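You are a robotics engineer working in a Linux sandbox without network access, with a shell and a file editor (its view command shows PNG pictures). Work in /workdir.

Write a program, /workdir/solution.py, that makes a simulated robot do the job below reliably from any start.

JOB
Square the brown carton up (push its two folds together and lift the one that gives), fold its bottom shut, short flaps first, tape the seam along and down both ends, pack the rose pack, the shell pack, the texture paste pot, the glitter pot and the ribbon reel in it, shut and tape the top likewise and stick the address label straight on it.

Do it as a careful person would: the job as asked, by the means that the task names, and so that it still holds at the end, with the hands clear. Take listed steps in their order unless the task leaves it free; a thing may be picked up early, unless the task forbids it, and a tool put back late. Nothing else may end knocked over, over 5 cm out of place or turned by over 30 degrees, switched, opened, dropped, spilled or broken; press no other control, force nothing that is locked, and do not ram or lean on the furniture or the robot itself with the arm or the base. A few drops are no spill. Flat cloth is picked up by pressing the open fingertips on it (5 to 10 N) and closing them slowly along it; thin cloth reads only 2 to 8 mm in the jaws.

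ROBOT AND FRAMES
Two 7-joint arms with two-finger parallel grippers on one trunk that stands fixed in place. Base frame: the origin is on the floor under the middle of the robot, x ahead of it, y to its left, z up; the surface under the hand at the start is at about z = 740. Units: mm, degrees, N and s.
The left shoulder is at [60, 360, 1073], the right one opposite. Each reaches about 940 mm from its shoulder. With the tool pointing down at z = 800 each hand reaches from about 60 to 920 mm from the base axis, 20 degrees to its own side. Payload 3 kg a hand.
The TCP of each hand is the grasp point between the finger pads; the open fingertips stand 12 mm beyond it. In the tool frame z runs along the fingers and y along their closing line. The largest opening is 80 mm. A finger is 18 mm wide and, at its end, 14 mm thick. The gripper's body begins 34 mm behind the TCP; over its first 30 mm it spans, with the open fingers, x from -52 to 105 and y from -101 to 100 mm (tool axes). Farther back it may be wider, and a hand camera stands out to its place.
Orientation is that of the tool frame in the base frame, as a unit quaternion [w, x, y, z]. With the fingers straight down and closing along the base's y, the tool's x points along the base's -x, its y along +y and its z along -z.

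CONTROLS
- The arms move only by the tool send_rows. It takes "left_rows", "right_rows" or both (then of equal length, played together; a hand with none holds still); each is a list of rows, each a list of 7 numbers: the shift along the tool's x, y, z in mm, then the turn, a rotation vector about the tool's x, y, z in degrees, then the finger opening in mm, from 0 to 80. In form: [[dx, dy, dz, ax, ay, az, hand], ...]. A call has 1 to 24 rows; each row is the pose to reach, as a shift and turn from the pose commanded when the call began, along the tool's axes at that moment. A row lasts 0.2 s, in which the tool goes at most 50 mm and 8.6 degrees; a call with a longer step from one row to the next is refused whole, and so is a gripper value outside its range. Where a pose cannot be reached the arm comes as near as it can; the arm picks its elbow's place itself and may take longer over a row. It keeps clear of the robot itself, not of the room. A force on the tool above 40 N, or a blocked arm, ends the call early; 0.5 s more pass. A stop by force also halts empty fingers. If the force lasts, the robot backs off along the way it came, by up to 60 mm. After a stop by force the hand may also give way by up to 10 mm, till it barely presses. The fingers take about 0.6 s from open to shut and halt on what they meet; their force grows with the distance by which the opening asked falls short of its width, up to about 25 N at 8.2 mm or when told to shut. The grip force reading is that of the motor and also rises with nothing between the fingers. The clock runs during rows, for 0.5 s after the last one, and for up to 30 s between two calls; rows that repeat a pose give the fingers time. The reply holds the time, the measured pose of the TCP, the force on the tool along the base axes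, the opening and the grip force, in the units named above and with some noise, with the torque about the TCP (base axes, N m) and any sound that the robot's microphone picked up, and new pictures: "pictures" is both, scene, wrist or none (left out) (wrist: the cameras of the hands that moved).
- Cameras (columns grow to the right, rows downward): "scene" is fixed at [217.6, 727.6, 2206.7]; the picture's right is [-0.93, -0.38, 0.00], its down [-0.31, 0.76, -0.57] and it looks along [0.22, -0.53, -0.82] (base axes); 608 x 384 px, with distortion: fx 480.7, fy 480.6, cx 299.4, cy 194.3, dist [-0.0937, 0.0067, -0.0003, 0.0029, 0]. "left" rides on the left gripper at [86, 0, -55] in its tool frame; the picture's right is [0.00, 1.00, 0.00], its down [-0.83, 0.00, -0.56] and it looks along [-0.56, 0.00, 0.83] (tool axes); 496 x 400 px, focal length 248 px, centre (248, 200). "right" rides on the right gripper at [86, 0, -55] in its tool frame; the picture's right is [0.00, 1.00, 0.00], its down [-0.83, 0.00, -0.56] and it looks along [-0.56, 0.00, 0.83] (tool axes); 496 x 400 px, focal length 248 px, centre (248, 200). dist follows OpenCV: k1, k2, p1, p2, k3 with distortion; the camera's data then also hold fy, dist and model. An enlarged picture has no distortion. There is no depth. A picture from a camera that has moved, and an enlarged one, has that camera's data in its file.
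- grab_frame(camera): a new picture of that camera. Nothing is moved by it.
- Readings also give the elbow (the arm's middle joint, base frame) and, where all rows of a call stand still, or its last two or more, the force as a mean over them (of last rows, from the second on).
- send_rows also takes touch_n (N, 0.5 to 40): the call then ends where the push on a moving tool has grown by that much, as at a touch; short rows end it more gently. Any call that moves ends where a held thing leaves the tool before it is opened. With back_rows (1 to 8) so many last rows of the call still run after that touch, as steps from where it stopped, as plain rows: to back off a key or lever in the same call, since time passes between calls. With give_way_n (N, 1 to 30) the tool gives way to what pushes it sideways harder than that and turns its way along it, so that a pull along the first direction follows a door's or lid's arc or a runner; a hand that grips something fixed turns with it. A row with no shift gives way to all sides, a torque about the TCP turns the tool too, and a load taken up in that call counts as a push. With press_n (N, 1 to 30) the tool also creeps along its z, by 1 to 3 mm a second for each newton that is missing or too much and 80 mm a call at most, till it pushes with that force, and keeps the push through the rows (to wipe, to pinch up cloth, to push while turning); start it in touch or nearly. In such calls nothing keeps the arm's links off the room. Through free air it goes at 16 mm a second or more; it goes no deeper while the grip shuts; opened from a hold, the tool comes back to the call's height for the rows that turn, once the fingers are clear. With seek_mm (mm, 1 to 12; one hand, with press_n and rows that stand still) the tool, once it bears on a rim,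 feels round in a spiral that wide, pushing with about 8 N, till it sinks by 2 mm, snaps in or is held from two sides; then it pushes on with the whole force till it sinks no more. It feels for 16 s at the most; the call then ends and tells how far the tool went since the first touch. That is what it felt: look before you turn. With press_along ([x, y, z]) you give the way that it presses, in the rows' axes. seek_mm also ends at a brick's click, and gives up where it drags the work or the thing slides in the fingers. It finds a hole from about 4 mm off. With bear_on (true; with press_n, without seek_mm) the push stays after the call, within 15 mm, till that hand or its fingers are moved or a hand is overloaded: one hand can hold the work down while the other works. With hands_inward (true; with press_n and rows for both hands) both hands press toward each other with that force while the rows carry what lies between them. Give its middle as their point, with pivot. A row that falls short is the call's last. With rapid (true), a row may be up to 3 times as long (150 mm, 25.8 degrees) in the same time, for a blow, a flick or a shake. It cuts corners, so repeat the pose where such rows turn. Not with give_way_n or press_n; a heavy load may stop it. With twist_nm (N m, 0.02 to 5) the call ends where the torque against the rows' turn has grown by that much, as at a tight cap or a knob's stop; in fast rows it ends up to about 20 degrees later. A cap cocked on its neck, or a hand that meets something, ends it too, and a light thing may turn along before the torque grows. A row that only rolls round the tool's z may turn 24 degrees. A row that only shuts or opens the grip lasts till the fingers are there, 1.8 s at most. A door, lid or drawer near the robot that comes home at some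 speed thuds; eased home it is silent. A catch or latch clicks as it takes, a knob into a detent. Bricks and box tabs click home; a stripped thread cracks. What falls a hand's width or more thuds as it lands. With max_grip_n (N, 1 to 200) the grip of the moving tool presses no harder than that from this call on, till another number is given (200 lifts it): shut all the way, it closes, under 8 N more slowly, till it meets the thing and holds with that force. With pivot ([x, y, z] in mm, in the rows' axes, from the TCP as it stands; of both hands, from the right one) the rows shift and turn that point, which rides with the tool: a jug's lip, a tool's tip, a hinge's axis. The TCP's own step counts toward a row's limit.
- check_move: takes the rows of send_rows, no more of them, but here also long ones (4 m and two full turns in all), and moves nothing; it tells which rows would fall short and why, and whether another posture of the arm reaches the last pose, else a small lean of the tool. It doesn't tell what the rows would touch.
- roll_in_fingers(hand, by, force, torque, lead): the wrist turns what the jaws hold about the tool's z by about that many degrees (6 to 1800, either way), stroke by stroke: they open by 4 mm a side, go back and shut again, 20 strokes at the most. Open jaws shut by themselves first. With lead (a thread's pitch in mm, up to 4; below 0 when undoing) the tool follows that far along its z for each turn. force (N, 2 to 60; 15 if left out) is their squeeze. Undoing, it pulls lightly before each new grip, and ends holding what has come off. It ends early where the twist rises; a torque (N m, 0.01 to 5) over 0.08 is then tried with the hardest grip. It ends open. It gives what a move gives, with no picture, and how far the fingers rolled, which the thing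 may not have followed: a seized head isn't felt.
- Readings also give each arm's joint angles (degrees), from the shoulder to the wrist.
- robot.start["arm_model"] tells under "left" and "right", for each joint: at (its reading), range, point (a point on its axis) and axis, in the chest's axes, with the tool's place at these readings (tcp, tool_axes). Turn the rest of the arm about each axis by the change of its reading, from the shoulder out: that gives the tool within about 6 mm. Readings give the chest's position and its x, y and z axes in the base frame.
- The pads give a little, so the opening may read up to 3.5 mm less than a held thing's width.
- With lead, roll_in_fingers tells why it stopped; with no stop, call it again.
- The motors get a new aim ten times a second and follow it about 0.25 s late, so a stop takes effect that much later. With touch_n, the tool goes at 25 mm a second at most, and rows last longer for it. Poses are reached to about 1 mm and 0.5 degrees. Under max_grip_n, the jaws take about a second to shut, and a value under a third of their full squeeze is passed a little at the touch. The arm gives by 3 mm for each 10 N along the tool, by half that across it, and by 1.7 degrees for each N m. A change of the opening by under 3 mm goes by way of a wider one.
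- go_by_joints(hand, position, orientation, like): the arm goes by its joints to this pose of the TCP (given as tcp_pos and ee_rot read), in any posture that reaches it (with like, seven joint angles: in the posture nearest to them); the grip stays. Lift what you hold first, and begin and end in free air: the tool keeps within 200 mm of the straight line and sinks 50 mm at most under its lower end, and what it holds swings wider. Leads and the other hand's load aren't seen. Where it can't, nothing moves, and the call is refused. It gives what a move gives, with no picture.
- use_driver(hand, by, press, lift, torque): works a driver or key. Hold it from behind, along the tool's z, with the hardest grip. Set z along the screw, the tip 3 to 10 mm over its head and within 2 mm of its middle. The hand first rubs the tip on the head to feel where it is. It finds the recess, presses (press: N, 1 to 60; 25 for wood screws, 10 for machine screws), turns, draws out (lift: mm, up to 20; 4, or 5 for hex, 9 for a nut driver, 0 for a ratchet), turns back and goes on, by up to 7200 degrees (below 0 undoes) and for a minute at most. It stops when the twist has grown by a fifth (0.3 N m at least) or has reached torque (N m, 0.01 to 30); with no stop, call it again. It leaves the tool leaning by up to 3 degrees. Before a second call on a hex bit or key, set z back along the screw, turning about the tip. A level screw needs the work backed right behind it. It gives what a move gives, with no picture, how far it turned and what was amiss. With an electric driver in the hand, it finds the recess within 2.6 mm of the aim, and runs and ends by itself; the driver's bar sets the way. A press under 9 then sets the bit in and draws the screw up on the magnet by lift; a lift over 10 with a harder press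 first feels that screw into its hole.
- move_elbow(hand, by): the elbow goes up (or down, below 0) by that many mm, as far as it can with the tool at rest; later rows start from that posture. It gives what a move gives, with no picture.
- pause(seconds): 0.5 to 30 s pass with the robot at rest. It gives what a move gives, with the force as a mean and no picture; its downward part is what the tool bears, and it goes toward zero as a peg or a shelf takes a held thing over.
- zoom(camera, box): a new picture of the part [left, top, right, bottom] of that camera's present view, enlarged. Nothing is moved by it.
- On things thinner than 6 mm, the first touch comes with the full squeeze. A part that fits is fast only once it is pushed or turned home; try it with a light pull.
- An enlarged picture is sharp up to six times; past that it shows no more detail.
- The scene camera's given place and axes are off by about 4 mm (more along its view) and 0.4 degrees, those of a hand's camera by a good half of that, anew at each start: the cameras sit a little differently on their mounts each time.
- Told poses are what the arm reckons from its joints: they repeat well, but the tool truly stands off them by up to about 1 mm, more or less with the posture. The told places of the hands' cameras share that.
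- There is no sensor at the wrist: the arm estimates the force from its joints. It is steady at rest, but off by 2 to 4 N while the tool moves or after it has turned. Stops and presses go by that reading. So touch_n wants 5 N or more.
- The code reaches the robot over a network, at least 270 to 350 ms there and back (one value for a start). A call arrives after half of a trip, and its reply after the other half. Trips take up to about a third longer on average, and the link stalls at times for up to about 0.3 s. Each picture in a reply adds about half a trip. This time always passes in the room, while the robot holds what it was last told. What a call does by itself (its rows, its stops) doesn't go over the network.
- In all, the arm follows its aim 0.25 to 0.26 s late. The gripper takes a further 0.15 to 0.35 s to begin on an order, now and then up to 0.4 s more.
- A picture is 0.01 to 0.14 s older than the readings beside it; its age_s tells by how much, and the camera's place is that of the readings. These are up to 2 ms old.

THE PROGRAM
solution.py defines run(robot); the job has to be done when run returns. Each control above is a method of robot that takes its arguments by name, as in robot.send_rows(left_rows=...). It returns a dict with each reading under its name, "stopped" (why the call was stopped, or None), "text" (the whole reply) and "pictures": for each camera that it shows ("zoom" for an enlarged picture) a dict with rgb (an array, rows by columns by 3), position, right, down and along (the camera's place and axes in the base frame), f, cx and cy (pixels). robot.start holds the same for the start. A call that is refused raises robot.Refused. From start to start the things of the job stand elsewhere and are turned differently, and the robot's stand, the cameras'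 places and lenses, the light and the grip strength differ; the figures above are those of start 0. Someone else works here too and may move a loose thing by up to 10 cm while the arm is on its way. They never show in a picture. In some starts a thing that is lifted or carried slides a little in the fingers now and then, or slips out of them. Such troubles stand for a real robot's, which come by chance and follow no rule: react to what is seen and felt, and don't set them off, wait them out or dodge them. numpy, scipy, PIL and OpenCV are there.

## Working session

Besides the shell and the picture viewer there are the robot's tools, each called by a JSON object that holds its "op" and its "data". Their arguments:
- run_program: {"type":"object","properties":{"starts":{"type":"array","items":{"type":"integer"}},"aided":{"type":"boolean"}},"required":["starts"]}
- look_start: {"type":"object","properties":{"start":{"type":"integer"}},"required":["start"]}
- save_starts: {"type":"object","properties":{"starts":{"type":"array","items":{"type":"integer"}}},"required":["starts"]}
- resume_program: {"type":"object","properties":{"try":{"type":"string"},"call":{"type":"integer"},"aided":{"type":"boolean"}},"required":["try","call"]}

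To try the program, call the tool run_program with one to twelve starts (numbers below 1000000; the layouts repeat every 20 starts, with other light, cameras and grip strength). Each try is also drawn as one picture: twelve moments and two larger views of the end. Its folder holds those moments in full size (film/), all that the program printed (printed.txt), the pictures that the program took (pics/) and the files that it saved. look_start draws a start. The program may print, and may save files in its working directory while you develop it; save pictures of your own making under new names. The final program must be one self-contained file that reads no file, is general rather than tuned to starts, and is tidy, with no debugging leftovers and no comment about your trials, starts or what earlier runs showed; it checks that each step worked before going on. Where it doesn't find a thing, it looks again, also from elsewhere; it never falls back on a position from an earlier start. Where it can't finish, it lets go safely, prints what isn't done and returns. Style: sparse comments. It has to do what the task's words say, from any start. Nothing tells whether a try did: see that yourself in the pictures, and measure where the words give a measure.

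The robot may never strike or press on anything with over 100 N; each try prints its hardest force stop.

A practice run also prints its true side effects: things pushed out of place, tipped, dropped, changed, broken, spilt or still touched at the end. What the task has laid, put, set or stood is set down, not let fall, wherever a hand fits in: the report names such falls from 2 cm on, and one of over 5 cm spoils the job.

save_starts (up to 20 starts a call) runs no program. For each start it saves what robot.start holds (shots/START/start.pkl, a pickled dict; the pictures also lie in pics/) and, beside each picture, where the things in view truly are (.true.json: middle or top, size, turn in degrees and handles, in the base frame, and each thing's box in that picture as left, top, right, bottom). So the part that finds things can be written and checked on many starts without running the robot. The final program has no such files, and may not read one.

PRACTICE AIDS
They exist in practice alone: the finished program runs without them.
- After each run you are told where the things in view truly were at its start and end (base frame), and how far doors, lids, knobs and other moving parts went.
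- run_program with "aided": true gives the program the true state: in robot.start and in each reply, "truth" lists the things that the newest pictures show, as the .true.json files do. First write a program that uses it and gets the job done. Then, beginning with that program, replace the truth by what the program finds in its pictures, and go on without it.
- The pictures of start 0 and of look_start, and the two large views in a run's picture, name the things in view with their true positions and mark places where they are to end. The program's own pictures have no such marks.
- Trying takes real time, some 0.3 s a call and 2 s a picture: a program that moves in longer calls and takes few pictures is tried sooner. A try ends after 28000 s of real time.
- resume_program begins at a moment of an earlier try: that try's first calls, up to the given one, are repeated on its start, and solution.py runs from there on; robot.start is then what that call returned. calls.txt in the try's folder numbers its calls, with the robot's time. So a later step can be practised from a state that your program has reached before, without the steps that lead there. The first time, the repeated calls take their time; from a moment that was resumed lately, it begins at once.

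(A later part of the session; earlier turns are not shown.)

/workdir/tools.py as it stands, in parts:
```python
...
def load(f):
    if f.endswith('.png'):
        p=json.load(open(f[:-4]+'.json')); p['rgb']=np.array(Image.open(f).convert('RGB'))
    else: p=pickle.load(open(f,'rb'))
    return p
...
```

View /workdir/w/a.png

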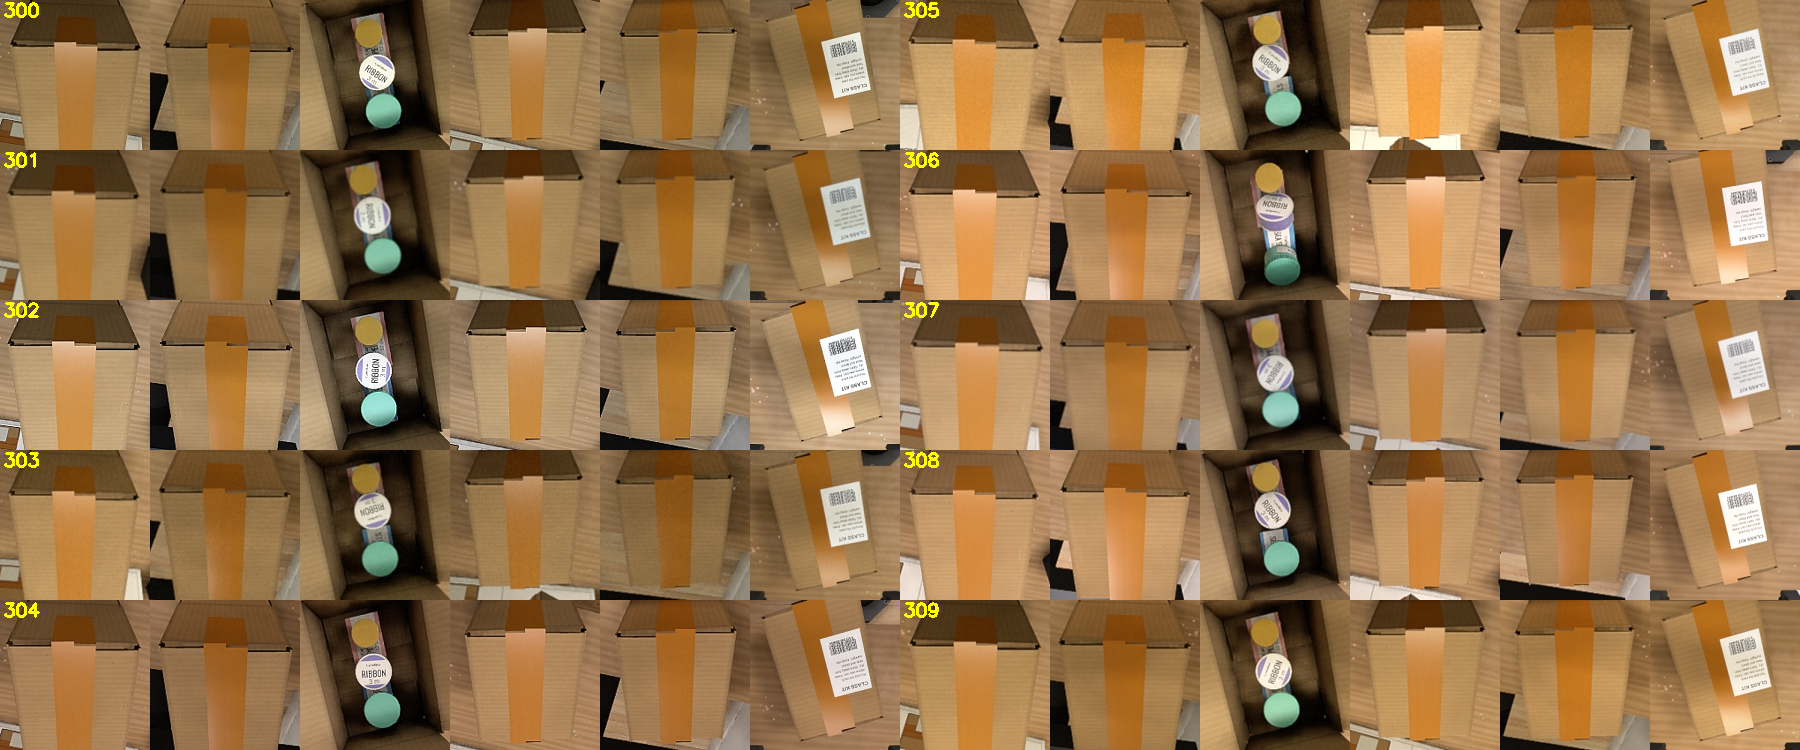

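{"op": "run_program", "data": {"starts": [310,311,312,313,314,315,316,317,318,319]}}

```text
start 310: the program ran to its end; ended at 1059 s after 423 calls; force stops 0; side effects: none; picture: runs/088_start310/film.png
truly, at the start (base frame, mm): brown carton middle [552.0, -224.0, 742.0], turned -104.0 degrees; rose pack middle [474.0, 108.0, 761.0], turned -90.0 degrees; brown carton inside top [509.0, -213.0, 813.0], turned -104.0 degrees; shell pack middle [475.0, -12.0, 759.0], turned -90.0 degrees; texture paste pot middle [564.0, 128.0, 766.0], turned -90.0 degrees; glitter pot middle [564.0, 48.0, 765.0], turned -90.0 degrees; ribbon reel middle [565.0, -32.0, 759.0], turned -90.0 degrees; address label middle [674.0, 60.0, 815.0], turned -73.0 degrees; brown carton left bottom flap middle [480.0, -175.0, 748.0], turned to 0.0 degrees (shut 90.0, open 0.0); brown carton front bottom flap middle [469.0, -203.0, 742.0], turned to 0.0 degrees (shut 90.0, open 0.0); brown carton back bottom flap middle [435.0, -339.0, 751.0], turned to 0.0 degrees (shut 90.0, open 0.0); brown carton left wall middle [560.0, -195.0, 748.0], turned to 2.0 degrees (shut 90.0, open 0.0); brown carton back wall middle [518.0, -360.0, 751.0], turned to 178.0 degrees (shut 90.0, open 0.0); order board middle [519.0, 48.0, 743.0], turned -90.0 degrees; brown carton right bottom flap middle [431.0, -369.0, 744.0], turned to -0.0 degrees (shut 90.0, open 0.0); brown carton right wall middle [511.0, -389.0, 744.0], turned to 2.0 degrees (shut 90.0, open 0.0)
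truly, at the end (base frame, mm): brown carton middle [569.0, -345.0, 792.0], turned -166.0 degrees; address label middle [540.0, -244.0, 845.0], turned -76.0 degrees; brown carton right top flap middle [485.0, -292.0, 839.0], turned to 89.9 degrees (shut 90.0, open 0.0); brown carton front top flap middle [560.0, -311.0, 843.0], turned to 90.2 degrees (shut 90.0, open 0.0); brown carton right wall middle [451.0, -301.0, 792.0], turned to 88.1 degrees (shut 90.0, open 0.0); brown carton back top flap middle [538.0, -242.0, 843.0], turned to 90.2 degrees (shut 90.0, open 0.0); teal tape gun middle [615.0, -589.0, 769.0], turned -4.0 degrees
truly, parts that move: brown carton left bottom flap turns from 90 (shut) to 0 (open) degrees: 0 at the start, 0 to 112 on the way, 89.7 at the end; brown carton front bottom flap turns from 90 (shut) to 0 (open) degrees: 0 at the start, -0.2 to 90.3 on the way, 90 at the end; brown carton back bottom flap turns from 90 (shut) to 0 (open) degrees: 0 at the start, -1.5 to 90.3 on the way, 90 at the end; brown carton left wall turns from 90 (shut) to 0 (open) degrees: 2 at the start, 2 to 135 on the way, 88.1 at the end; brown carton back wall turns from 90 (shut) to 0 (open) degrees: 178 at the start, 45 to 178 on the way, 91.9 at the end; brown carton right bottom flap turns from 90 (shut) to 0 (open) degrees: -0 at the start, -0 to 114.4 on the way, 89.7 at the end; brown carton right wall turns from 90 (shut) to 0 (open) degrees: 2 at the start, 2 to 135 on the way, 88.1 at the end; brown carton back top flap turns from 90 (shut) to 0 (open) degrees: 0 at the start, -98.2 to 90.3 on the way, 90.2 at the end

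start 311: the program ran to its end; ended at 1023 s after 411 calls; force stops 0; side effects: none; picture: runs/088_start311/film.png
truly, at the start (base frame, mm): brown carton middle [618.0, -166.0, 742.0], turned -103.0 degrees; rose pack middle [527.0, 223.0, 761.0], turned -92.0 degrees; brown carton inside top [574.0, -156.0, 813.0], turned -103.0 degrees; shell pack middle [524.0, 103.0, 759.0], turned -92.0 degrees; texture paste pot middle [617.0, 240.0, 766.0], turned -92.0 degrees; glitter pot middle [615.0, 160.0, 765.0], turned -92.0 degrees; ribbon reel middle [613.0, 80.0, 759.0], turned -92.0 degrees; address label middle [773.0, 106.0, 815.0], turned -65.0 degrees; brown carton back top flap middle [671.0, -321.0, 751.0], turned to 0.0 degrees (shut 90.0, open 0.0); brown carton back wall middle [587.0, -302.0, 751.0], turned to 178.0 degrees (shut 90.0, open 0.0); brown carton front top flap middle [702.0, -184.0, 742.0], turned to 0.0 degrees (shut 90.0, open 0.0); order board middle [570.0, 161.0, 743.0], turned -92.0 degrees; brown carton left top flap middle [705.0, -154.0, 748.0], turned to 0.0 degrees (shut 90.0, open 0.0); brown carton left wall middle [624.0, -136.0, 748.0], turned to 2.0 degrees (shut 90.0, open 0.0); brown carton right top flap middle [661.0, -350.0, 744.0], turned to -0.0 degrees (shut 90.0, open 0.0); brown carton right wall middle [580.0, -332.0, 744.0], turned to 2.0 degrees (shut 90.0, open 0.0)
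truly, at the end (base frame, mm): brown carton middle [568.0, -264.0, 792.0], turned -167.0 degrees; address label middle [542.0, -164.0, 845.0], turned -78.0 degrees; brown carton right top flap middle [484.0, -209.0, 839.0], turned to 89.8 degrees (shut 90.0, open 0.0); brown carton front top flap middle [559.0, -230.0, 843.0], turned to 90.2 degrees (shut 90.0, open 0.0); brown carton right wall middle [449.0, -218.0, 792.0], turned to 87.8 degrees (shut 90.0, open 0.0)
truly, parts that move: brown carton back top flap turns from 90 (shut) to 0 (open) degrees: 0 at the start, -96.7 to 90.3 on the way, 90.2 at the end; brown carton back wall turns from 90 (shut) to 0 (open) degrees: 178 at the start, 45 to 178 on the way, 92.2 at the end; brown carton front top flap turns from 90 (shut) to 0 (open) degrees: 0 at the start, -96.7 to 90.3 on the way, 90.2 at the end; brown carton left top flap turns from 90 (shut) to 0 (open) degrees: 0 at the start, -0.9 to 110.3 on the way, 89.8 at the end; brown carton left wall turns from 90 (shut) to 0 (open) degrees: 2 at the start, 2 to 135 on the way, 87.8 at the end; brown carton right top flap turns from 90 (shut) to 0 (open) degrees: -0 at the start, -0.5 to 110.1 on the way, 89.8 at the end; brown carton right wall turns from 90 (shut) to 0 (open) degrees: 2 at the start, 2 to 135 on the way, 87.8 at the end; brown carton back bottom flap turns from 90 (shut) to 0 (open) degrees: 0 at the start, -1.5 to 90.3 on the way, 90 at the end

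start 312: the program ran to its end; ended at 988 s after 402 calls; force stops 0; side effects: shell pack was let fall 2 cm into its place; picture: runs/088_start312/film.png
truly, at the start (base frame, mm): brown carton middle [680.0, -123.0, 742.0], turned -98.0 degrees; rose pack middle [557.0, 225.0, 761.0], turned -104.0 degrees; brown carton inside top [636.0, -117.0, 813.0], turned -98.0 degrees; shell pack middle [528.0, 108.0, 759.0], turned -104.0 degrees; texture paste pot middle [649.0, 222.0, 766.0], turned -104.0 degrees; glitter pot middle [630.0, 144.0, 765.0], turned -104.0 degrees; ribbon reel middle [610.0, 67.0, 759.0], turned -104.0 degrees; address label middle [789.0, 167.0, 815.0], turned -85.0 degrees; brown carton back bottom flap middle [575.0, -250.0, 751.0], turned to 0.0 degrees (shut 90.0, open 0.0); brown carton back wall middle [660.0, -262.0, 751.0], turned to 178.0 degrees (shut 90.0, open 0.0); brown carton front bottom flap middle [595.0, -111.0, 742.0], turned to 0.0 degrees (shut 90.0, open 0.0); brown carton left bottom flap middle [603.0, -82.0, 748.0], turned to 0.0 degrees (shut 90.0, open 0.0); brown carton back top flap middle [746.0, -274.0, 751.0], turned to 0.0 degrees (shut 90.0, open 0.0); brown carton left wall middle [684.0, -94.0, 748.0], turned to 2.0 degrees (shut 90.0, open 0.0); brown carton front top flap middle [766.0, -136.0, 742.0], turned to 0.0 degrees (shut 90.0, open 0.0); order board middle [586.0, 155.0, 743.0], turned -104.0 degrees
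truly, at the end (base frame, mm): brown carton middle [573.0, -263.0, 792.0], turned -167.0 degrees; address label middle [545.0, -162.0, 845.0], turned -77.0 degrees; brown carton right top flap middle [489.0, -208.0, 839.0], turned to 89.9 degrees (shut 90.0, open 0.0); brown carton front top flap middle [565.0, -229.0, 843.0], turned to 90.2 degrees (shut 90.0, open 0.0); brown carton right wall middle [455.0, -218.0, 792.0], turned to 87.9 degrees (shut 90.0, open 0.0); teal tape gun middle [670.0, -553.0, 769.0], turned 27.0 degrees
truly, parts that move: brown carton back bottom flap turns from 90 (shut) to 0 (open) degrees: 0 at the start, -1.5 to 90.3 on the way, 90 at the end; brown carton back wall turns from 90 (shut) to 0 (open) degrees: 178 at the start, 45 to 178 on the way, 92.1 at the end; brown carton front bottom flap turns from 90 (shut) to 0 (open) degrees: 0 at the start, -0.3 to 90.3 on the way, 90 at the end; brown carton left bottom flap turns from 90 (shut) to 0 (open) degrees: 0 at the start, 0 to 112.9 on the way, 89.7 at the end; brown carton back top flap turns from 90 (shut) to 0 (open) degrees: 0 at the start, -97.1 to 90.3 on the way, 90.2 at the end; brown carton left wall turns from 90 (shut) to 0 (open) degrees: 2 at the start, 2 to 135 on the way, 87.9 at the end; brown carton front top flap turns from 90 (shut) to 0 (open) degrees: 0 at the start, -97.5 to 90.3 on the way, 90.2 at the end; brown carton left top flap turns from 90 (shut) to 0 (open) degrees: 0 at the start, -0.6 to 110.5 on the way, 89.9 at the end

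start 313: the program ran to its end; ended at 1018 s after 414 calls; force stops 0; side effects: shell pack was let fall 2 cm into its place; picture: runs/088_start313/film.png
truly, at the start (base frame, mm): brown carton middle [640.0, -146.0, 742.0], turned -98.0 degrees; rose pack middle [623.0, 144.0, 761.0], turned 97.0 degrees; brown carton inside top [595.0, -140.0, 813.0], turned -98.0 degrees; shell pack middle [609.0, 263.0, 759.0], turned 97.0 degrees; texture paste pot middle [536.0, 114.0, 766.0], turned 97.0 degrees; glitter pot middle [527.0, 193.0, 765.0], turned 97.0 degrees; ribbon reel middle [517.0, 273.0, 759.0], turned 97.0 degrees; address label middle [723.0, 138.0, 815.0], turned -83.0 degrees; brown carton back wall middle [620.0, -284.0, 751.0], turned to 178.0 degrees (shut 90.0, open 0.0); brown carton back bottom flap middle [535.0, -273.0, 751.0], turned to 0.0 degrees (shut 90.0, open 0.0); brown carton back top flap middle [706.0, -296.0, 751.0], turned to 0.0 degrees (shut 90.0, open 0.0); order board middle [571.0, 199.0, 743.0], turned 97.0 degrees; brown carton left wall middle [644.0, -116.0, 748.0], turned to 2.0 degrees (shut 90.0, open 0.0); brown carton front bottom flap middle [554.0, -134.0, 742.0], turned to 0.0 degrees (shut 90.0, open 0.0); brown carton front top flap middle [725.0, -158.0, 742.0], turned to 0.0 degrees (shut 90.0, open 0.0); brown carton left bottom flap middle [562.0, -105.0, 748.0], turned to 0.0 degrees (shut 90.0, open 0.0)
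truly, at the end (base frame, mm): brown carton middle [574.0, -263.0, 792.0], turned -165.0 degrees; address label middle [543.0, -161.0, 845.0], turned -74.0 degrees; brown carton right top flap middle [489.0, -211.0, 839.0], turned to 89.8 degrees (shut 90.0, open 0.0); brown carton front top flap middle [565.0, -229.0, 843.0], turned to 90.2 degrees (shut 90.0, open 0.0); order board middle [572.0, 199.0, 743.0], turned 97.0 degrees; brown carton right wall middle [455.0, -221.0, 792.0], turned to 88.0 degrees (shut 90.0, open 0.0)
truly, parts that move: brown carton back wall turns from 90 (shut) to 0 (open) degrees: 178 at the start, 45 to 178 on the way, 92 at the end; brown carton back bottom flap turns from 90 (shut) to 0 (open) degrees: 0 at the start, -1.5 to 90.3 on the way, 90 at the end; brown carton back top flap turns from 90 (shut) to 0 (open) degrees: 0 at the start, -97.2 to 90.3 on the way, 90.2 at the end; brown carton left wall turns from 90 (shut) to 0 (open) degrees: 2 at the start, 2 to 135 on the way, 88 at the end; brown carton front bottom flap turns from 90 (shut) to 0 (open) degrees: 0 at the start, -0.3 to 90.3 on the way, 90 at the end; brown carton front top flap turns from 90 (shut) to 0 (open) degrees: 0 at the start, -97.7 to 90.3 on the way, 90.2 at the end; brown carton left bottom flap turns from 90 (shut) to 0 (open) degrees: 0 at the start, 0 to 113.3 on the way, 89.7 at the end; brown carton left top flap turns from 90 (shut) to 0 (open) degrees: 0 at the start, -1.9 to 110.5 on the way, 89.8 at the end

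start 314: the program ran to its end; ended at 1006 s after 411 calls; force stops 1, the hardest at 40 N; side effects: rose pack was let fall 2 cm into its place; ribbon reel was let fall 2 cm into its place; picture: runs/088_start314/film.png
truly, at the start (base frame, mm): rose pack middle [505.0, 277.0, 761.0], turned 84.0 degrees; brown carton inside top [617.0, -85.0, 813.0], turned 170.0 degrees; shell pack middle [518.0, 396.0, 759.0], turned 84.0 degrees; texture paste pot middle [414.0, 266.0, 766.0], turned 84.0 degrees; glitter pot middle [422.0, 346.0, 765.0], turned 84.0 degrees; ribbon reel middle [430.0, 425.0, 759.0], turned 84.0 degrees; address label middle [600.0, 134.0, 815.0], turned -88.0 degrees; order board middle [467.0, 341.0, 743.0], turned 84.0 degrees; brown carton back wall middle [471.0, -104.0, 751.0], turned to 178.0 degrees (shut 90.0, open 0.0); brown carton left wall middle [638.0, -134.0, 748.0], turned to 2.0 degrees (shut 90.0, open 0.0); brown carton left top flap middle [624.0, -215.0, 748.0], turned to 0.0 degrees (shut 90.0, open 0.0); brown carton front top flap middle [594.0, -214.0, 742.0], turned to 0.0 degrees (shut 90.0, open 0.0); brown carton back top flap middle [456.0, -189.0, 751.0], turned to 0.0 degrees (shut 90.0, open 0.0); label feeder middle [638.0, 135.0, 777.0], turned -88.0 degrees; brown carton left bottom flap middle [653.0, -53.0, 748.0], turned to 0.0 degrees (shut 90.0, open 0.0); brown carton front bottom flap middle [624.0, -44.0, 742.0], turned to 0.0 degrees (shut 90.0, open 0.0)
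truly, at the end (base frame, mm): brown carton middle [562.0, -263.0, 792.0], turned -167.0 degrees; address label middle [533.0, -162.0, 845.0], turned -76.0 degrees; order board middle [467.0, 341.0, 743.0], turned 84.0 degrees; teal tape gun middle [588.0, -512.0, 769.0], turned -2.0 degrees; brown carton right top flap middle [479.0, -208.0, 839.0], turned to 89.9 degrees (shut 90.0, open 0.0); brown carton front top flap middle [554.0, -228.0, 843.0], turned to 90.2 degrees (shut 90.0, open 0.0); brown carton right wall middle [444.0, -217.0, 792.0], turned to 88.0 degrees (shut 90.0, open 0.0)
truly, parts that move: brown carton back wall turns from 90 (shut) to 0 (open) degrees: 178 at the start, 45 to 178 on the way, 92 at the end; brown carton left wall turns from 90 (shut) to 0 (open) degrees: 2 at the start, 2 to 135 on the way, 88 at the end; brown carton left top flap turns from 90 (shut) to 0 (open) degrees: 0 at the start, -0.9 to 110.4 on the way, 89.9 at the end; brown carton front top flap turns from 90 (shut) to 0 (open) degrees: 0 at the start, -98.2 to 90.4 on the way, 90.2 at the end; brown carton back top flap turns from 90 (shut) to 0 (open) degrees: 0 at the start, -98 to 90.3 on the way, 90.2 at the end; brown carton left bottom flap turns from 90 (shut) to 0 (open) degrees: 0 at the start, 0 to 112.5 on the way, 89.7 at the end; brown carton front bottom flap turns from 90 (shut) to 0 (open) degrees: 0 at the start, -0.2 to 90.3 on the way, 90 at the end; brown carton back bottom flap turns from 90 (shut) to 0 (open) degrees: 0 at the start, -1.5 to 90.3 on the way, 90 at the end

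start 315: the program ran to its end; ended at 1015 s after 422 calls; force stops 1, the hardest at 40 N; side effects: glitter pot was let fall 5 cm into its place; picture: runs/088_start315/film.png
truly, at the start (base frame, mm): rose pack middle [358.0, 129.0, 761.0], turned -74.0 degrees; brown carton inside top [563.0, -240.0, 813.0], turned 174.0 degrees; shell pack middle [392.0, 14.0, 759.0], turned -74.0 degrees; texture paste pot middle [439.0, 174.0, 766.0], turned -74.0 degrees; glitter pot middle [461.0, 97.0, 765.0], turned -74.0 degrees; ribbon reel middle [484.0, 20.0, 759.0], turned -74.0 degrees; address label middle [643.0, 65.0, 815.0], turned -110.0 degrees; brown carton back wall middle [419.0, -269.0, 751.0], turned to 178.0 degrees (shut 90.0, open 0.0); brown carton back top flap middle [410.0, -355.0, 751.0], turned to 0.0 degrees (shut 90.0, open 0.0); brown carton back bottom flap middle [429.0, -184.0, 751.0], turned to 0.0 degrees (shut 90.0, open 0.0); brown carton left wall middle [588.0, -288.0, 748.0], turned to 2.0 degrees (shut 90.0, open 0.0); brown carton right bottom flap middle [398.0, -184.0, 744.0], turned to -0.0 degrees (shut 90.0, open 0.0); brown carton front top flap middle [549.0, -370.0, 742.0], turned to 0.0 degrees (shut 90.0, open 0.0); brown carton front bottom flap middle [568.0, -199.0, 742.0], turned to 0.0 degrees (shut 90.0, open 0.0); brown carton left top flap middle [579.0, -370.0, 748.0], turned to 0.0 degrees (shut 90.0, open 0.0); brown carton left bottom flap middle [597.0, -206.0, 748.0], turned to 0.0 degrees (shut 90.0, open 0.0)
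truly, at the end (base frame, mm): brown carton middle [527.0, -324.0, 792.0], turned -166.0 degrees; address label middle [498.0, -224.0, 845.0], turned -76.0 degrees; brown carton front top flap middle [518.0, -289.0, 843.0], turned to 90.2 degrees (shut 90.0, open 0.0); brown carton right top flap middle [443.0, -270.0, 839.0], turned to 89.9 degrees (shut 90.0, open 0.0); teal tape gun middle [508.0, -636.0, 769.0], turned 6.0 degrees; brown carton right wall middle [408.0, -279.0, 792.0], turned to 88.0 degrees (shut 90.0, open 0.0); brown carton back top flap middle [496.0, -220.0, 843.0], turned to 90.2 degrees (shut 90.0, open 0.0); brown carton left top flap middle [571.0, -240.0, 839.0], turned to 89.9 degrees (shut 90.0, open 0.0)
truly, parts that move: brown carton back wall turns from 90 (shut) to 0 (open) degrees: 178 at the start, 45 to 178 on the way, 92 at the end; brown carton back top flap turns from 90 (shut) to 0 (open) degrees: 0 at the start, -98.2 to 90.3 on the way, 90.2 at the end; brown carton back bottom flap turns from 90 (shut) to 0 (open) degrees: 0 at the start, -1.5 to 90.3 on the way, 90 at the end; brown carton left wall turns from 90 (shut) to 0 (open) degrees: 2 at the start, 2 to 135 on the way, 88 at the end; brown carton right bottom flap turns from 90 (shut) to 0 (open) degrees: -0 at the start, -0 to 113.2 on the way, 89.7 at the end; brown carton front top flap turns from 90 (shut) to 0 (open) degrees: 0 at the start, -96.3 to 90.3 on the way, 90.2 at the end; brown carton front bottom flap turns from 90 (shut) to 0 (open) degrees: 0 at the start, -0.8 to 90.3 on the way, 90 at the end; brown carton left top flap turns from 90 (shut) to 0 (open) degrees: 0 at the start, -0.6 to 110.4 on the way, 89.9 at the end

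start 316: the program ran to its end; ended at 1101 s after 441 calls; force stops 0; side effects: none; picture: runs/088_start316/film.png
truly, at the start (base frame, mm): brown carton middle [557.0, -235.0, 742.0], turned -17.0 degrees; rose pack middle [544.0, 139.0, 761.0], turned 66.0 degrees; brown carton inside top [544.0, -277.0, 813.0], turned -17.0 degrees; shell pack middle [594.0, 248.0, 759.0], turned 66.0 degrees; texture paste pot middle [454.0, 158.0, 766.0], turned 66.0 degrees; glitter pot middle [487.0, 231.0, 765.0], turned 66.0 degrees; ribbon reel middle [520.0, 304.0, 759.0], turned 66.0 degrees; address label middle [714.0, 90.0, 815.0], turned -82.0 degrees; order board middle [528.0, 212.0, 743.0], turned 66.0 degrees; label feeder middle [751.0, 96.0, 777.0], turned -82.0 degrees; brown carton left wall middle [528.0, -226.0, 748.0], turned to 2.0 degrees (shut 90.0, open 0.0); brown carton left bottom flap middle [504.0, -305.0, 748.0], turned to 0.0 degrees (shut 90.0, open 0.0); brown carton front bottom flap middle [532.0, -317.0, 742.0], turned to 0.0 degrees (shut 90.0, open 0.0); brown carton left top flap middle [551.0, -147.0, 748.0], turned to 0.0 degrees (shut 90.0, open 0.0); brown carton front top flap middle [581.0, -152.0, 742.0], turned to 0.0 degrees (shut 90.0, open 0.0); brown carton back wall middle [691.0, -275.0, 751.0], turned to 178.0 degrees (shut 90.0, open 0.0)
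truly, at the end (base frame, mm): brown carton middle [565.0, -260.0, 792.0], turned -166.0 degrees; address label middle [534.0, -159.0, 845.0], turned -76.0 degrees; order board middle [528.0, 212.0, 743.0], turned 66.0 degrees; brown carton right top flap middle [480.0, -206.0, 839.0], turned to 89.9 degrees (shut 90.0, open 0.0); brown carton front top flap middle [556.0, -226.0, 843.0], turned to 90.2 degrees (shut 90.0, open 0.0); brown carton right wall middle [445.0, -216.0, 792.0], turned to 87.3 degrees (shut 90.0, open 0.0)
truly, parts that move: brown carton left wall turns from 90 (shut) to 0 (open) degrees: 2 at the start, 2 to 135 on the way, 87.3 at the end; brown carton left bottom flap turns from 90 (shut) to 0 (open) degrees: 0 at the start, 0 to 112.8 on the way, 89.7 at the end; brown carton front bottom flap turns from 90 (shut) to 0 (open) degrees: 0 at the start, -0.3 to 90.3 on the way, 90 at the end; brown carton left top flap turns from 90 (shut) to 0 (open) degrees: 0 at the start, -0.3 to 110.5 on the way, 89.9 at the end; brown carton front top flap turns from 90 (shut) to 0 (open) degrees: 0 at the start, -97.7 to 90.3 on the way, 90.2 at the end; brown carton back wall turns from 90 (shut) to 0 (open) degrees: 178 at the start, 45 to 178 on the way, 92.7 at the end; brown carton back top flap turns from 90 (shut) to 0 (open) degrees: 0 at the start, -97.9 to 90.3 on the way, 90.2 at the end; brown carton back bottom flap turns from 90 (shut) to 0 (open) degrees: 0 at the start, -1.9 to 90.3 on the way, 90 at the end

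start 317: the program ran to its end; ended at 987 s after 402 calls; force stops 0; side effects: none; picture: runs/088_start317/film.png
truly, at the start (base frame, mm): rose pack middle [469.0, 167.0, 761.0], turned -90.0 degrees; brown carton inside top [557.0, -238.0, 813.0], turned -76.0 degrees; shell pack middle [468.0, 47.0, 759.0], turned -90.0 degrees; texture paste pot middle [560.0, 186.0, 766.0], turned -90.0 degrees; glitter pot middle [559.0, 106.0, 765.0], turned -90.0 degrees; ribbon reel middle [558.0, 26.0, 759.0], turned -90.0 degrees; address label middle [692.0, 57.0, 815.0], turned -108.0 degrees; brown carton left bottom flap middle [513.0, -218.0, 748.0], turned to 0.0 degrees (shut 90.0, open 0.0); brown carton front bottom flap middle [517.0, -248.0, 742.0], turned to 0.0 degrees (shut 90.0, open 0.0); brown carton back bottom flap middle [550.0, -384.0, 751.0], turned to 0.0 degrees (shut 90.0, open 0.0); brown carton left wall middle [593.0, -198.0, 748.0], turned to 2.0 degrees (shut 90.0, open 0.0); brown carton back wall middle [634.0, -363.0, 751.0], turned to 178.0 degrees (shut 90.0, open 0.0); brown carton right bottom flap middle [561.0, -412.0, 744.0], turned to -0.0 degrees (shut 90.0, open 0.0); brown carton right wall middle [641.0, -392.0, 744.0], turned to 2.0 degrees (shut 90.0, open 0.0); label feeder middle [728.0, 45.0, 777.0], turned -108.0 degrees; brown carton left top flap middle [673.0, -178.0, 748.0], turned to 0.0 degrees (shut 90.0, open 0.0)
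truly, at the end (base frame, mm): brown carton middle [568.0, -277.0, 792.0], turned -166.0 degrees; address label middle [536.0, -176.0, 845.0], turned -75.0 degrees; teal tape gun middle [600.0, -555.0, 769.0], turned 7.0 degrees; brown carton right top flap middle [483.0, -224.0, 839.0], turned to 89.9 degrees (shut 90.0, open 0.0); brown carton front top flap middle [559.0, -243.0, 843.0], turned to 90.2 degrees (shut 90.0, open 0.0); brown carton right wall middle [448.0, -234.0, 792.0], turned to 87.7 degrees (shut 90.0, open 0.0)
truly, parts that move: brown carton left bottom flap turns from 90 (shut) to 0 (open) degrees: 0 at the start, 0 to 113.1 on the way, 89.7 at the end; brown carton front bottom flap turns from 90 (shut) to 0 (open) degrees: 0 at the start, -0.9 to 90.3 on the way, 90 at the end; brown carton back bottom flap turns from 90 (shut) to 0 (open) degrees: 0 at the start, -2.9 to 90.3 on the way, 90 at the end; brown carton left wall turns from 90 (shut) to 0 (open) degrees: 2 at the start, 2 to 135 on the way, 87.7 at the end; brown carton back wall turns from 90 (shut) to 0 (open) degrees: 178 at the start, 45 to 178 on the way, 92.3 at the end; brown carton right bottom flap turns from 90 (shut) to 0 (open) degrees: -0 at the start, -0 to 112.3 on the way, 89.7 at the end; brown carton right wall turns from 90 (shut) to 0 (open) degrees: 2 at the start, 2 to 135 on the way, 87.7 at the end; brown carton left top flap turns from 90 (shut) to 0 (open) degrees: 0 at the start, -1.1 to 110.4 on the way, 89.9 at the end

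start 318: the program ran to its end; ended at 1042 s after 414 calls; force stops 0; side effects: rose pack was let fall 2 cm into its place; picture: runs/088_start318/film.png
truly, at the start (base frame, mm): brown carton middle [730.0, -287.0, 742.0], turned -120.0 degrees; rose pack middle [643.0, 4.0, 761.0], turned 88.0 degrees; brown carton inside top [691.0, -265.0, 813.0], turned -120.0 degrees; shell pack middle [648.0, 124.0, 759.0], turned 88.0 degrees; texture paste pot middle [553.0, -12.0, 766.0], turned 88.0 degrees; glitter pot middle [556.0, 68.0, 765.0], turned 88.0 degrees; ribbon reel middle [559.0, 148.0, 759.0], turned 88.0 degrees; address label middle [756.0, -2.0, 815.0], turned -62.0 degrees; order board middle [601.0, 66.0, 743.0], turned 88.0 degrees; label feeder middle [790.0, 15.0, 777.0], turned -62.0 degrees; brown carton back bottom flap middle [586.0, -366.0, 751.0], turned to 0.0 degrees (shut 90.0, open 0.0); brown carton back wall middle [661.0, -409.0, 751.0], turned to 178.0 degrees (shut 90.0, open 0.0); brown carton front bottom flap middle [655.0, -244.0, 742.0], turned to 0.0 degrees (shut 90.0, open 0.0); brown carton left bottom flap middle [673.0, -220.0, 748.0], turned to 0.0 degrees (shut 90.0, open 0.0); brown carton back top flap middle [736.0, -451.0, 751.0], turned to 0.0 degrees (shut 90.0, open 0.0); brown carton left wall middle [745.0, -261.0, 748.0], turned to 2.0 degrees (shut 90.0, open 0.0)
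truly, at the end (base frame, mm): brown carton middle [625.0, -337.0, 792.0], turned -170.0 degrees; address label middle [601.0, -235.0, 845.0], turned -79.0 degrees; brown carton right top flap middle [544.0, -277.0, 839.0], turned to 89.9 degrees (shut 90.0, open 0.0); brown carton front top flap middle [618.0, -302.0, 843.0], turned to 90.2 degrees (shut 90.0, open 0.0); brown carton right wall middle [509.0, -284.0, 792.0], turned to 87.3 degrees (shut 90.0, open 0.0); brown carton back top flap middle [600.0, -232.0, 843.0], turned to 90.2 degrees (shut 90.0, open 0.0)
truly, parts that move: brown carton back bottom flap turns from 90 (shut) to 0 (open) degrees: 0 at the start, -1.5 to 90.3 on the way, 90 at the end; brown carton back wall turns from 90 (shut) to 0 (open) degrees: 178 at the start, 45 to 178 on the way, 92.7 at the end; brown carton front bottom flap turns from 90 (shut) to 0 (open) degrees: 0 at the start, -0.7 to 90.3 on the way, 90 at the end; brown carton left bottom flap turns from 90 (shut) to 0 (open) degrees: 0 at the start, 0 to 111.6 on the way, 89.7 at the end; brown carton back top flap turns from 90 (shut) to 0 (open) degrees: 0 at the start, -96.9 to 90.3 on the way, 90.2 at the end; brown carton left wall turns from 90 (shut) to 0 (open) degrees: 2 at the start, 2 to 135 on the way, 87.3 at the end; brown carton front top flap turns from 90 (shut) to 0 (open) degrees: 0 at the start, -97.8 to 90.3 on the way, 90.2 at the end; brown carton left top flap turns from 90 (shut) to 0 (open) degrees: 0 at the start, -1.3 to 103.4 on the way, 89.9 at the end

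start 319: the program ran to its end; ended at 1145 s after 462 calls; force stops 0; side effects: rose pack was let fall 2 cm into its place; picture: runs/088_start319/film.png
truly, at the start (base frame, mm): brown carton middle [503.0, -135.0, 742.0], turned -112.0 degrees; rose pack middle [496.0, 225.0, 761.0], turned 105.0 degrees; brown carton inside top [462.0, -118.0, 813.0], turned -112.0 degrees; shell pack middle [465.0, 341.0, 759.0], turned 105.0 degrees; texture paste pot middle [414.0, 183.0, 766.0], turned 105.0 degrees; glitter pot middle [393.0, 260.0, 765.0], turned 105.0 degrees; ribbon reel middle [373.0, 338.0, 759.0], turned 105.0 degrees; address label middle [597.0, 108.0, 815.0], turned -88.0 degrees; brown carton left top flap middle [591.0, -138.0, 748.0], turned to 0.0 degrees (shut 90.0, open 0.0); brown carton front top flap middle [583.0, -168.0, 742.0], turned to 0.0 degrees (shut 90.0, open 0.0); carton leaflet middle [833.0, -197.0, 873.0], turned -73.0 degrees; brown carton back top flap middle [529.0, -297.0, 751.0], turned to 0.0 degrees (shut 90.0, open 0.0); brown carton left wall middle [514.0, -107.0, 748.0], turned to 2.0 degrees (shut 90.0, open 0.0); order board middle [437.0, 272.0, 743.0], turned 105.0 degrees; brown carton right top flap middle [514.0, -323.0, 744.0], turned to -0.0 degrees (shut 90.0, open 0.0); brown carton back wall middle [450.0, -264.0, 751.0], turned to 178.0 degrees (shut 90.0, open 0.0)
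truly, at the end (base frame, mm): brown carton middle [564.0, -293.0, 792.0], turned -166.0 degrees; address label middle [541.0, -191.0, 845.0], turned -76.0 degrees; teal tape gun middle [552.0, -563.0, 769.0], turned 16.0 degrees; brown carton right top flap middle [479.0, -239.0, 839.0], turned to 89.9 degrees (shut 90.0, open 0.0); brown carton front top flap middle [555.0, -259.0, 843.0], turned to 90.2 degrees (shut 90.0, open 0.0); brown carton right wall middle [445.0, -248.0, 792.0], turned to 87.9 degrees (shut 90.0, open 0.0); brown carton back top flap middle [533.0, -190.0, 843.0], turned to 90.2 degrees (shut 90.0, open 0.0)
truly, parts that move: brown carton left top flap turns from 90 (shut) to 0 (open) degrees: 0 at the start, -0.7 to 110.5 on the way, 89.9 at the end; brown carton front top flap turns from 90 (shut) to 0 (open) degrees: 0 at the start, -98.1 to 90.3 on the way, 90.2 at the end; brown carton back top flap turns from 90 (shut) to 0 (open) degrees: 0 at the start, -97.9 to 90.3 on the way, 90.2 at the end; brown carton left wall turns from 90 (shut) to 0 (open) degrees: 2 at the start, 2 to 135 on the way, 87.9 at the end; brown carton right top flap turns from 90 (shut) to 0 (open) degrees: -0 at the start, -0 to 110.3 on the way, 89.9 at the end; brown carton back wall turns from 90 (shut) to 0 (open) degrees: 178 at the start, 45 to 178 on the way, 92.1 at the end; brown carton right wall turns from 90 (shut) to 0 (open) degrees: 2 at the start, 2 to 135 on the way, 87.9 at the end; brown carton back bottom flap turns from 90 (shut) to 0 (open) degrees: 0 at the start, -1.5 to 90.3 on the way, 90 at the end
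```

```bash
cd /workdir; cat runs/088*/printed.txt; python3 - $(cd runs; ls -d 088*) < proof.py; grep -v "send_rows$\|grab_frame$\|go_by_joints$" runs/088_start31[45]/calls.txt | head
```

```text
088_start310 tape looks 2 2 spread looks 8
088_start311 tape looks 2 2 spread looks 8
088_start312 tape looks 2 2 spread looks 8
088_start313 tape looks 2 2 spread looks 8
088_start314 tape looks 2 2 spread looks 8
088_start315 tape looks 2 2 spread looks 8
088_start316 tape looks 2 2 spread looks 8
088_start317 tape looks 2 2 spread looks 8
088_start318 tape looks 2 2 spread looks 8
088_start319 tape looks 2 2 spread looks 11
```

View /workdir/w/a.png

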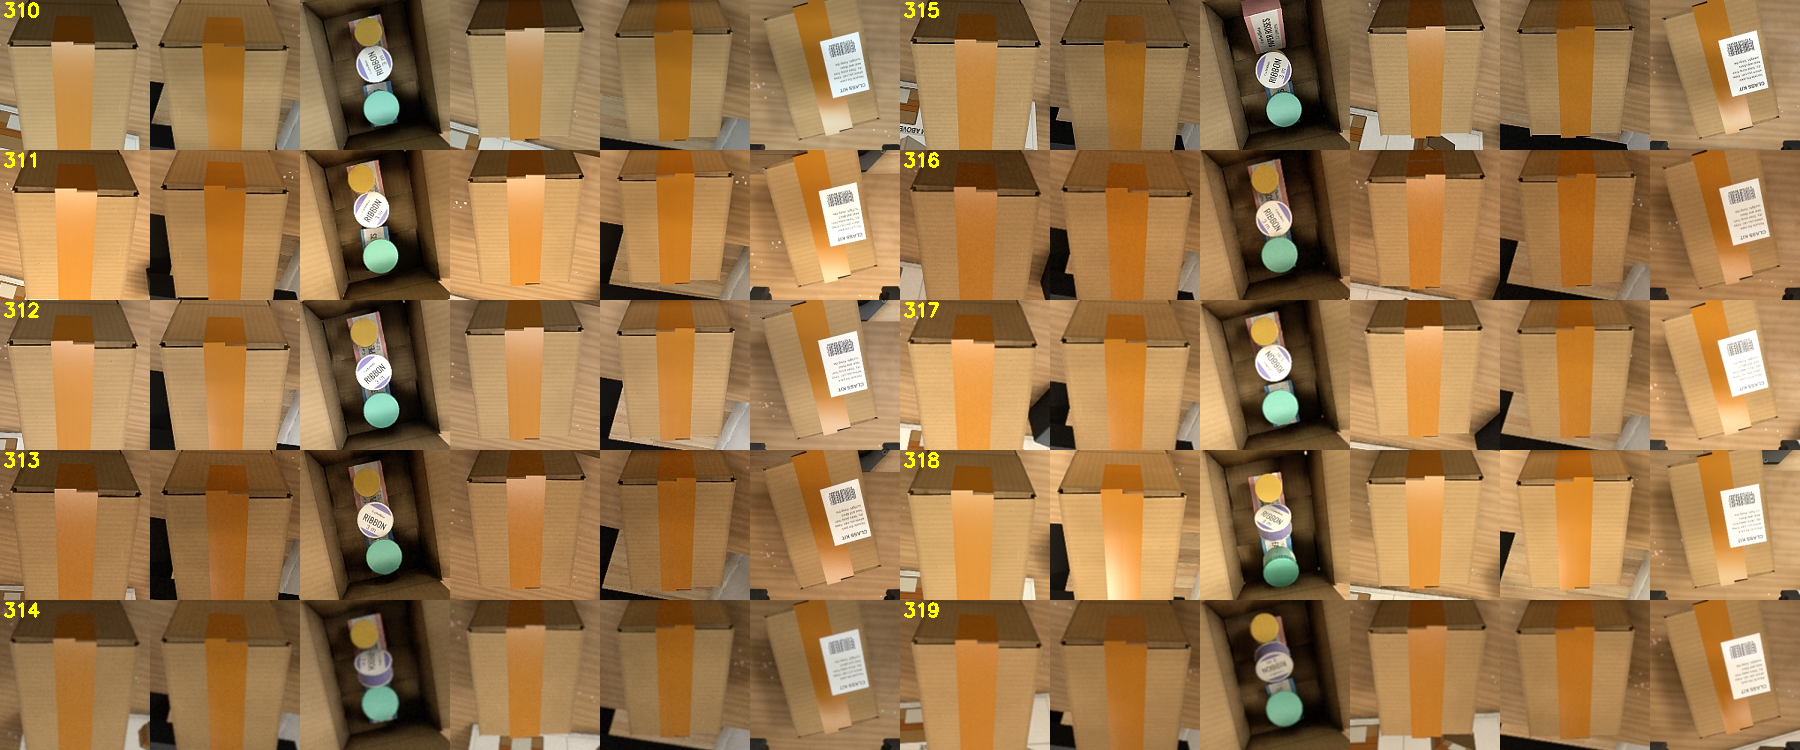

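```bash
cd /workdir && cat > spreads.py <<'E'
import sys,glob,json,cv2,numpy as np
rows=[]
for d in sys.argv[1:]:
    P=[(f,json.load(open(f[:-3]+'json'))) for f in sorted(glob.glob('runs/%s/pics/*_right.png'%d))]
    sp=[f for f,j in P if abs(j['position'][2]-1127)<4 and j['along'][2]<-0.9 and int(f[-13:-10])>120][1:-1][-7:]
    r=[]
    for f in sp:
        a=cv2.resize(cv2.imread(f)[70:250,168:328],(240,270),interpolation=cv2.INTER_CUBIC); a=np.uint8(255*(a/255)**0.7); cv2.putText(a,d[-3:]+'/'+f[-13:-10],(3,16),0,0.6,(0,255,255),2); r.append(a)
    rows.append(r)
n=max(map(len,rows))
cv2.imwrite('w/a.png',np.vstack([np.hstack(r+[r[0]*0]*(n-len(r))) for r in rows]))
E
python3 - 088_start315 088_start319 088_start314 < spreads.py
```

```text
(no output)
```

View /workdir/w/a.png

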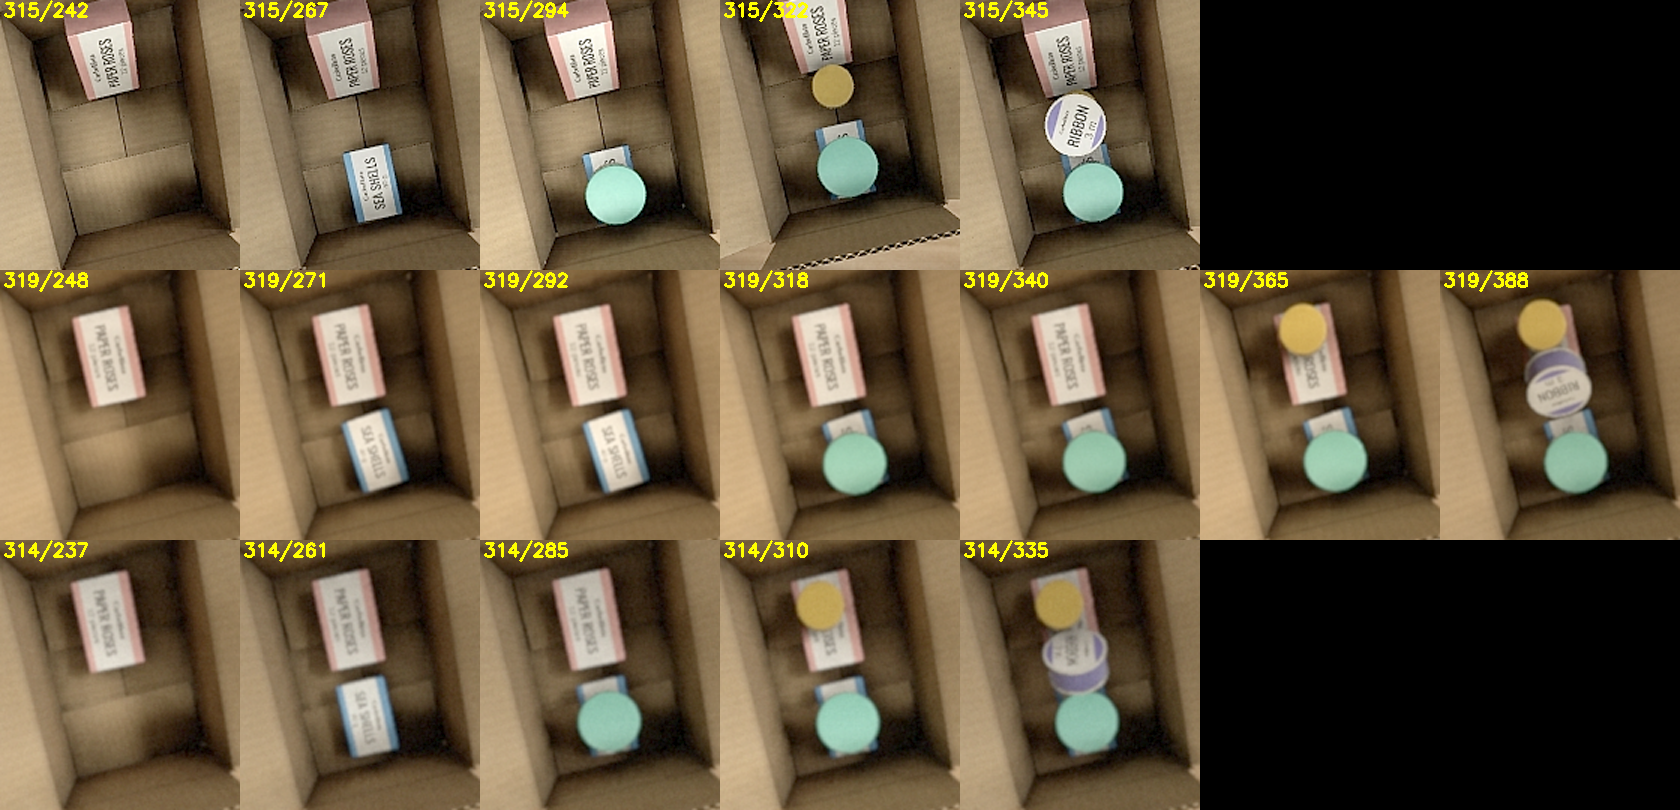

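```bash
cd /workdir && sed -n '222,244p' runs/088_start315/calls.txt | tr '\n' ';'; ls runs/088_start315/pics/*.png | sed 's/.*\///' | tr '\n' ' '; cat src/spy.py; sed -n '/^def steps/,$p' src/dbg.py | head -50
```

```text
222 544.8 s send_rows;223 545.1 s grab_frame;224 546.8 s send_rows;225 549.5 s send_rows;226 551.8 s send_rows;227 552.1 s grab_frame;228 554.8 s send_rows;229 557.4 s send_rows;230 562.0 s send_rows;231 563.6 s send_rows;232 563.9 s grab_frame;233 566.7 s send_rows;234 568.8 s send_rows;235 569.8 s send_rows;236 571.4 s send_rows;237 573.3 s send_rows;238 576.0 s send_rows;239 578.4 s send_rows;240 582.2 s send_rows;241 584.6 s send_rows;242 587.6 s send_rows;243 590.3 s send_rows;244 592.1 s send_rows;000_left.png 000_right.png 000_scene.png 002_right.png 004_left.png 005_right.png 010_right.png 021_right.png 031_right.png 065_right.png 080_right.png 090_right.png 101_right.png 111_right.png 129_right.png 133_right.png 143_right.png 169_right.png 171_right.png 174_right.png 178_right.png 190_right.png 203_right.png 214_right.png 218_left.png 224_right.png 242_right.png 247_left.png 252_right.png 267_right.png 271_left.png 277_right.png 294_right.png 298_left.png 303_right.png 322_right.png 326_left.png 329_left.png 345_right.png 347_right.png 359_right.png 367_right.png 376_right.png 392_right.png 396_right.png 405_right.png 429_right.png 431_right.png 433_right.png 438_left.png 441_left.png 449_left.png 476_right.png 
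import traceback
NAMES='survey slide square stand fold1 tape1 flip spread rose shell paste glitter reel lift fold2 tape2 label'.split()
_gih=gun_in_hand
def gun_in_hand(shot,p,R):
    r=_gih(shot,p,R); x=T(Spy.me.rep,'teal tape gun'); print('    in hand',r,x and (R.T@(x['centre']-p),x['tilt']),'grip',Spy.me.last['right_grip_force']); return r
class Link:
    def __init__(s,robot):
        s.r=robot; s.Refused=robot.Refused; s.start=dict(robot.start); s.n=0
        if 'arm_model' not in s.start: s.start.update(ARM0)
    def __getattr__(s,k):
        def f(**a):
            r=getattr(s.r,k)(**a); s.n+=1
            if k in('send_rows','go_by_joints','move_elbow'):
                st=[x for x in traceback.extract_stack()[:-1] if x.name not in('play','path','move','steps','run','<module>','_run_code','_run_module_as_main')]
                t='%d t%.0f %s'%(s.n,r['time'],'/'.join(x.name for x in st[-3:])+':%d'%st[-1].lineno if st else '')+(' JUMP' if k!='send_rows' else '')
                u=''
                for h in HANDS:
                    if h+'_rows' in a or a.get('hand')==h:
                        t+=' | %s %s F%s w%.1f'%(h[0],np.round(r[h+'_tcp_pos']).astype(int),np.round(r.get(h+'_mean force',r[h+'_force'])).astype(int),r[h+'_grip_width'])
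                        q=np.array(r[h+'_joint angles']); w=Spy.me.chain[h].forward(q[None])[2][0,4,2]-TABLE; u+=' %s%s%d%s'%(h[0],q.round().astype(int),w,' LOW'*int(w<150))
                t+=' ##'+u
                print('  .',t.replace(' ##',' '+' '.join(l for l in r['text'].split('\n') if l.startswith('heard'))+'##')); note(r)
            return r
        return f
class Spy(Packer):
    count=0
    def __init__(self,robot):
        super().__init__(Link(robot)); self.where={}; Spy.me=self
    def picture(self,h):
        self.rep=self.robot.grab_frame(camera=h); p=self.rep['pictures'][h]; self.count+=1
        st=[x.name for x in traceback.extract_stack()[:-1] if x.name not in('steps','run','<module>','_run_code','_run_module_as_main','shot','peer')]
        pickle.dump(dict(p,truth=self.rep.get('truth'),lens=self.lens[h],wood=self.wood[h],opening=self.width(h),hand=h,step=self.step,by=st,poses={k:self.pose(k) for k in HANDS},near=getattr(self,'box',None) and self.box.__dict__),open('p%02d.pkl'%self.count,'wb'))
        print('  p%d'%self.count,h,'/'.join(st))
        for x in self.rep.get('truth') or []:
            if x['name'] in list(GOODS)+[LABEL,'teal tape gun','order board','label feeder','carton leaflet']:
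                c=np.array(x['centre']); o=self.where.get(x['name'])
                if o is not None and np.linalg.norm(c-o)>4: print('    moved',x['name'],o,'->',c,x['yaw'],x['tilt'],x['foot_top_z'])
                self.where[x['name']]=c
        return p
    def see_flat(self):
        r=super().see_flat(); tell(self.rep,'flat',r); return r
    def see_box(self,*a,**k):
        r=super().see_box(*a,**k); tell(self.rep,'f%.2f'%r.fit,r); return r
    def spy(self,tag,name=None):
        r=zoomat(self,'right',self.box.at(0,33,115),150,name) if name else self.robot.grab_frame(camera='left')
        x=T(r,LABEL)
        if x: print('   ',tag,x['centre'],x['yaw'],x['tilt'],x['foot_top_z'])
    def mark(self,name):
        print('==',name,'t=%.1f'%self.last['time'])
        d={k:(('P',v.mid.tolist(),float(v.deg),float(v.skew)) if isinstance(v,Place) else v) for k,v in self.__dict__.items() if k in ('lens','wood','box','gun','packed','station','grip')}
        d['things']={k:(v.mid.tolist(),float(v.deg)) for k,v in self.things.items()}
        d['front']=self.bench.front
        pickle.dump(d,open('st_%s.pkl'%name,'wb'))
    def restore(self,b):
        d=pickle.loads(b); self.bench=Bench.__new__(Bench); self.bench.front=d.pop('front')
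        self.things={k:Place(m,g,m[2]) for k,(m,g) in d.pop('things',{}).items()}
        for k,v in d.items(): setattr(self,k,Place(v[1],v[2],v[1][2]) if isinstance(v,tuple) else v)
        self.box.skew=d['box'][3]; self.step='x'
def steps(A,a='survey',b='label'):
    for name,(_,f,*k) in list(zip(NAMES,A.steps()))[NAMES.index(a):NAMES.index(b)+1]:
        A.step=name
        try: f(*k)
        except Exception as e:
            print('FAILED',name,repr(e),'/'.join('%s:%d'%(x.name,x.lineno) for x in traceback.extract_tb(e.__traceback__)[1:]))
            for c in ('scene','left','right'): tell(snap(A,c,'f0'+c))
            return False
        A.mark(name)
    return True
```

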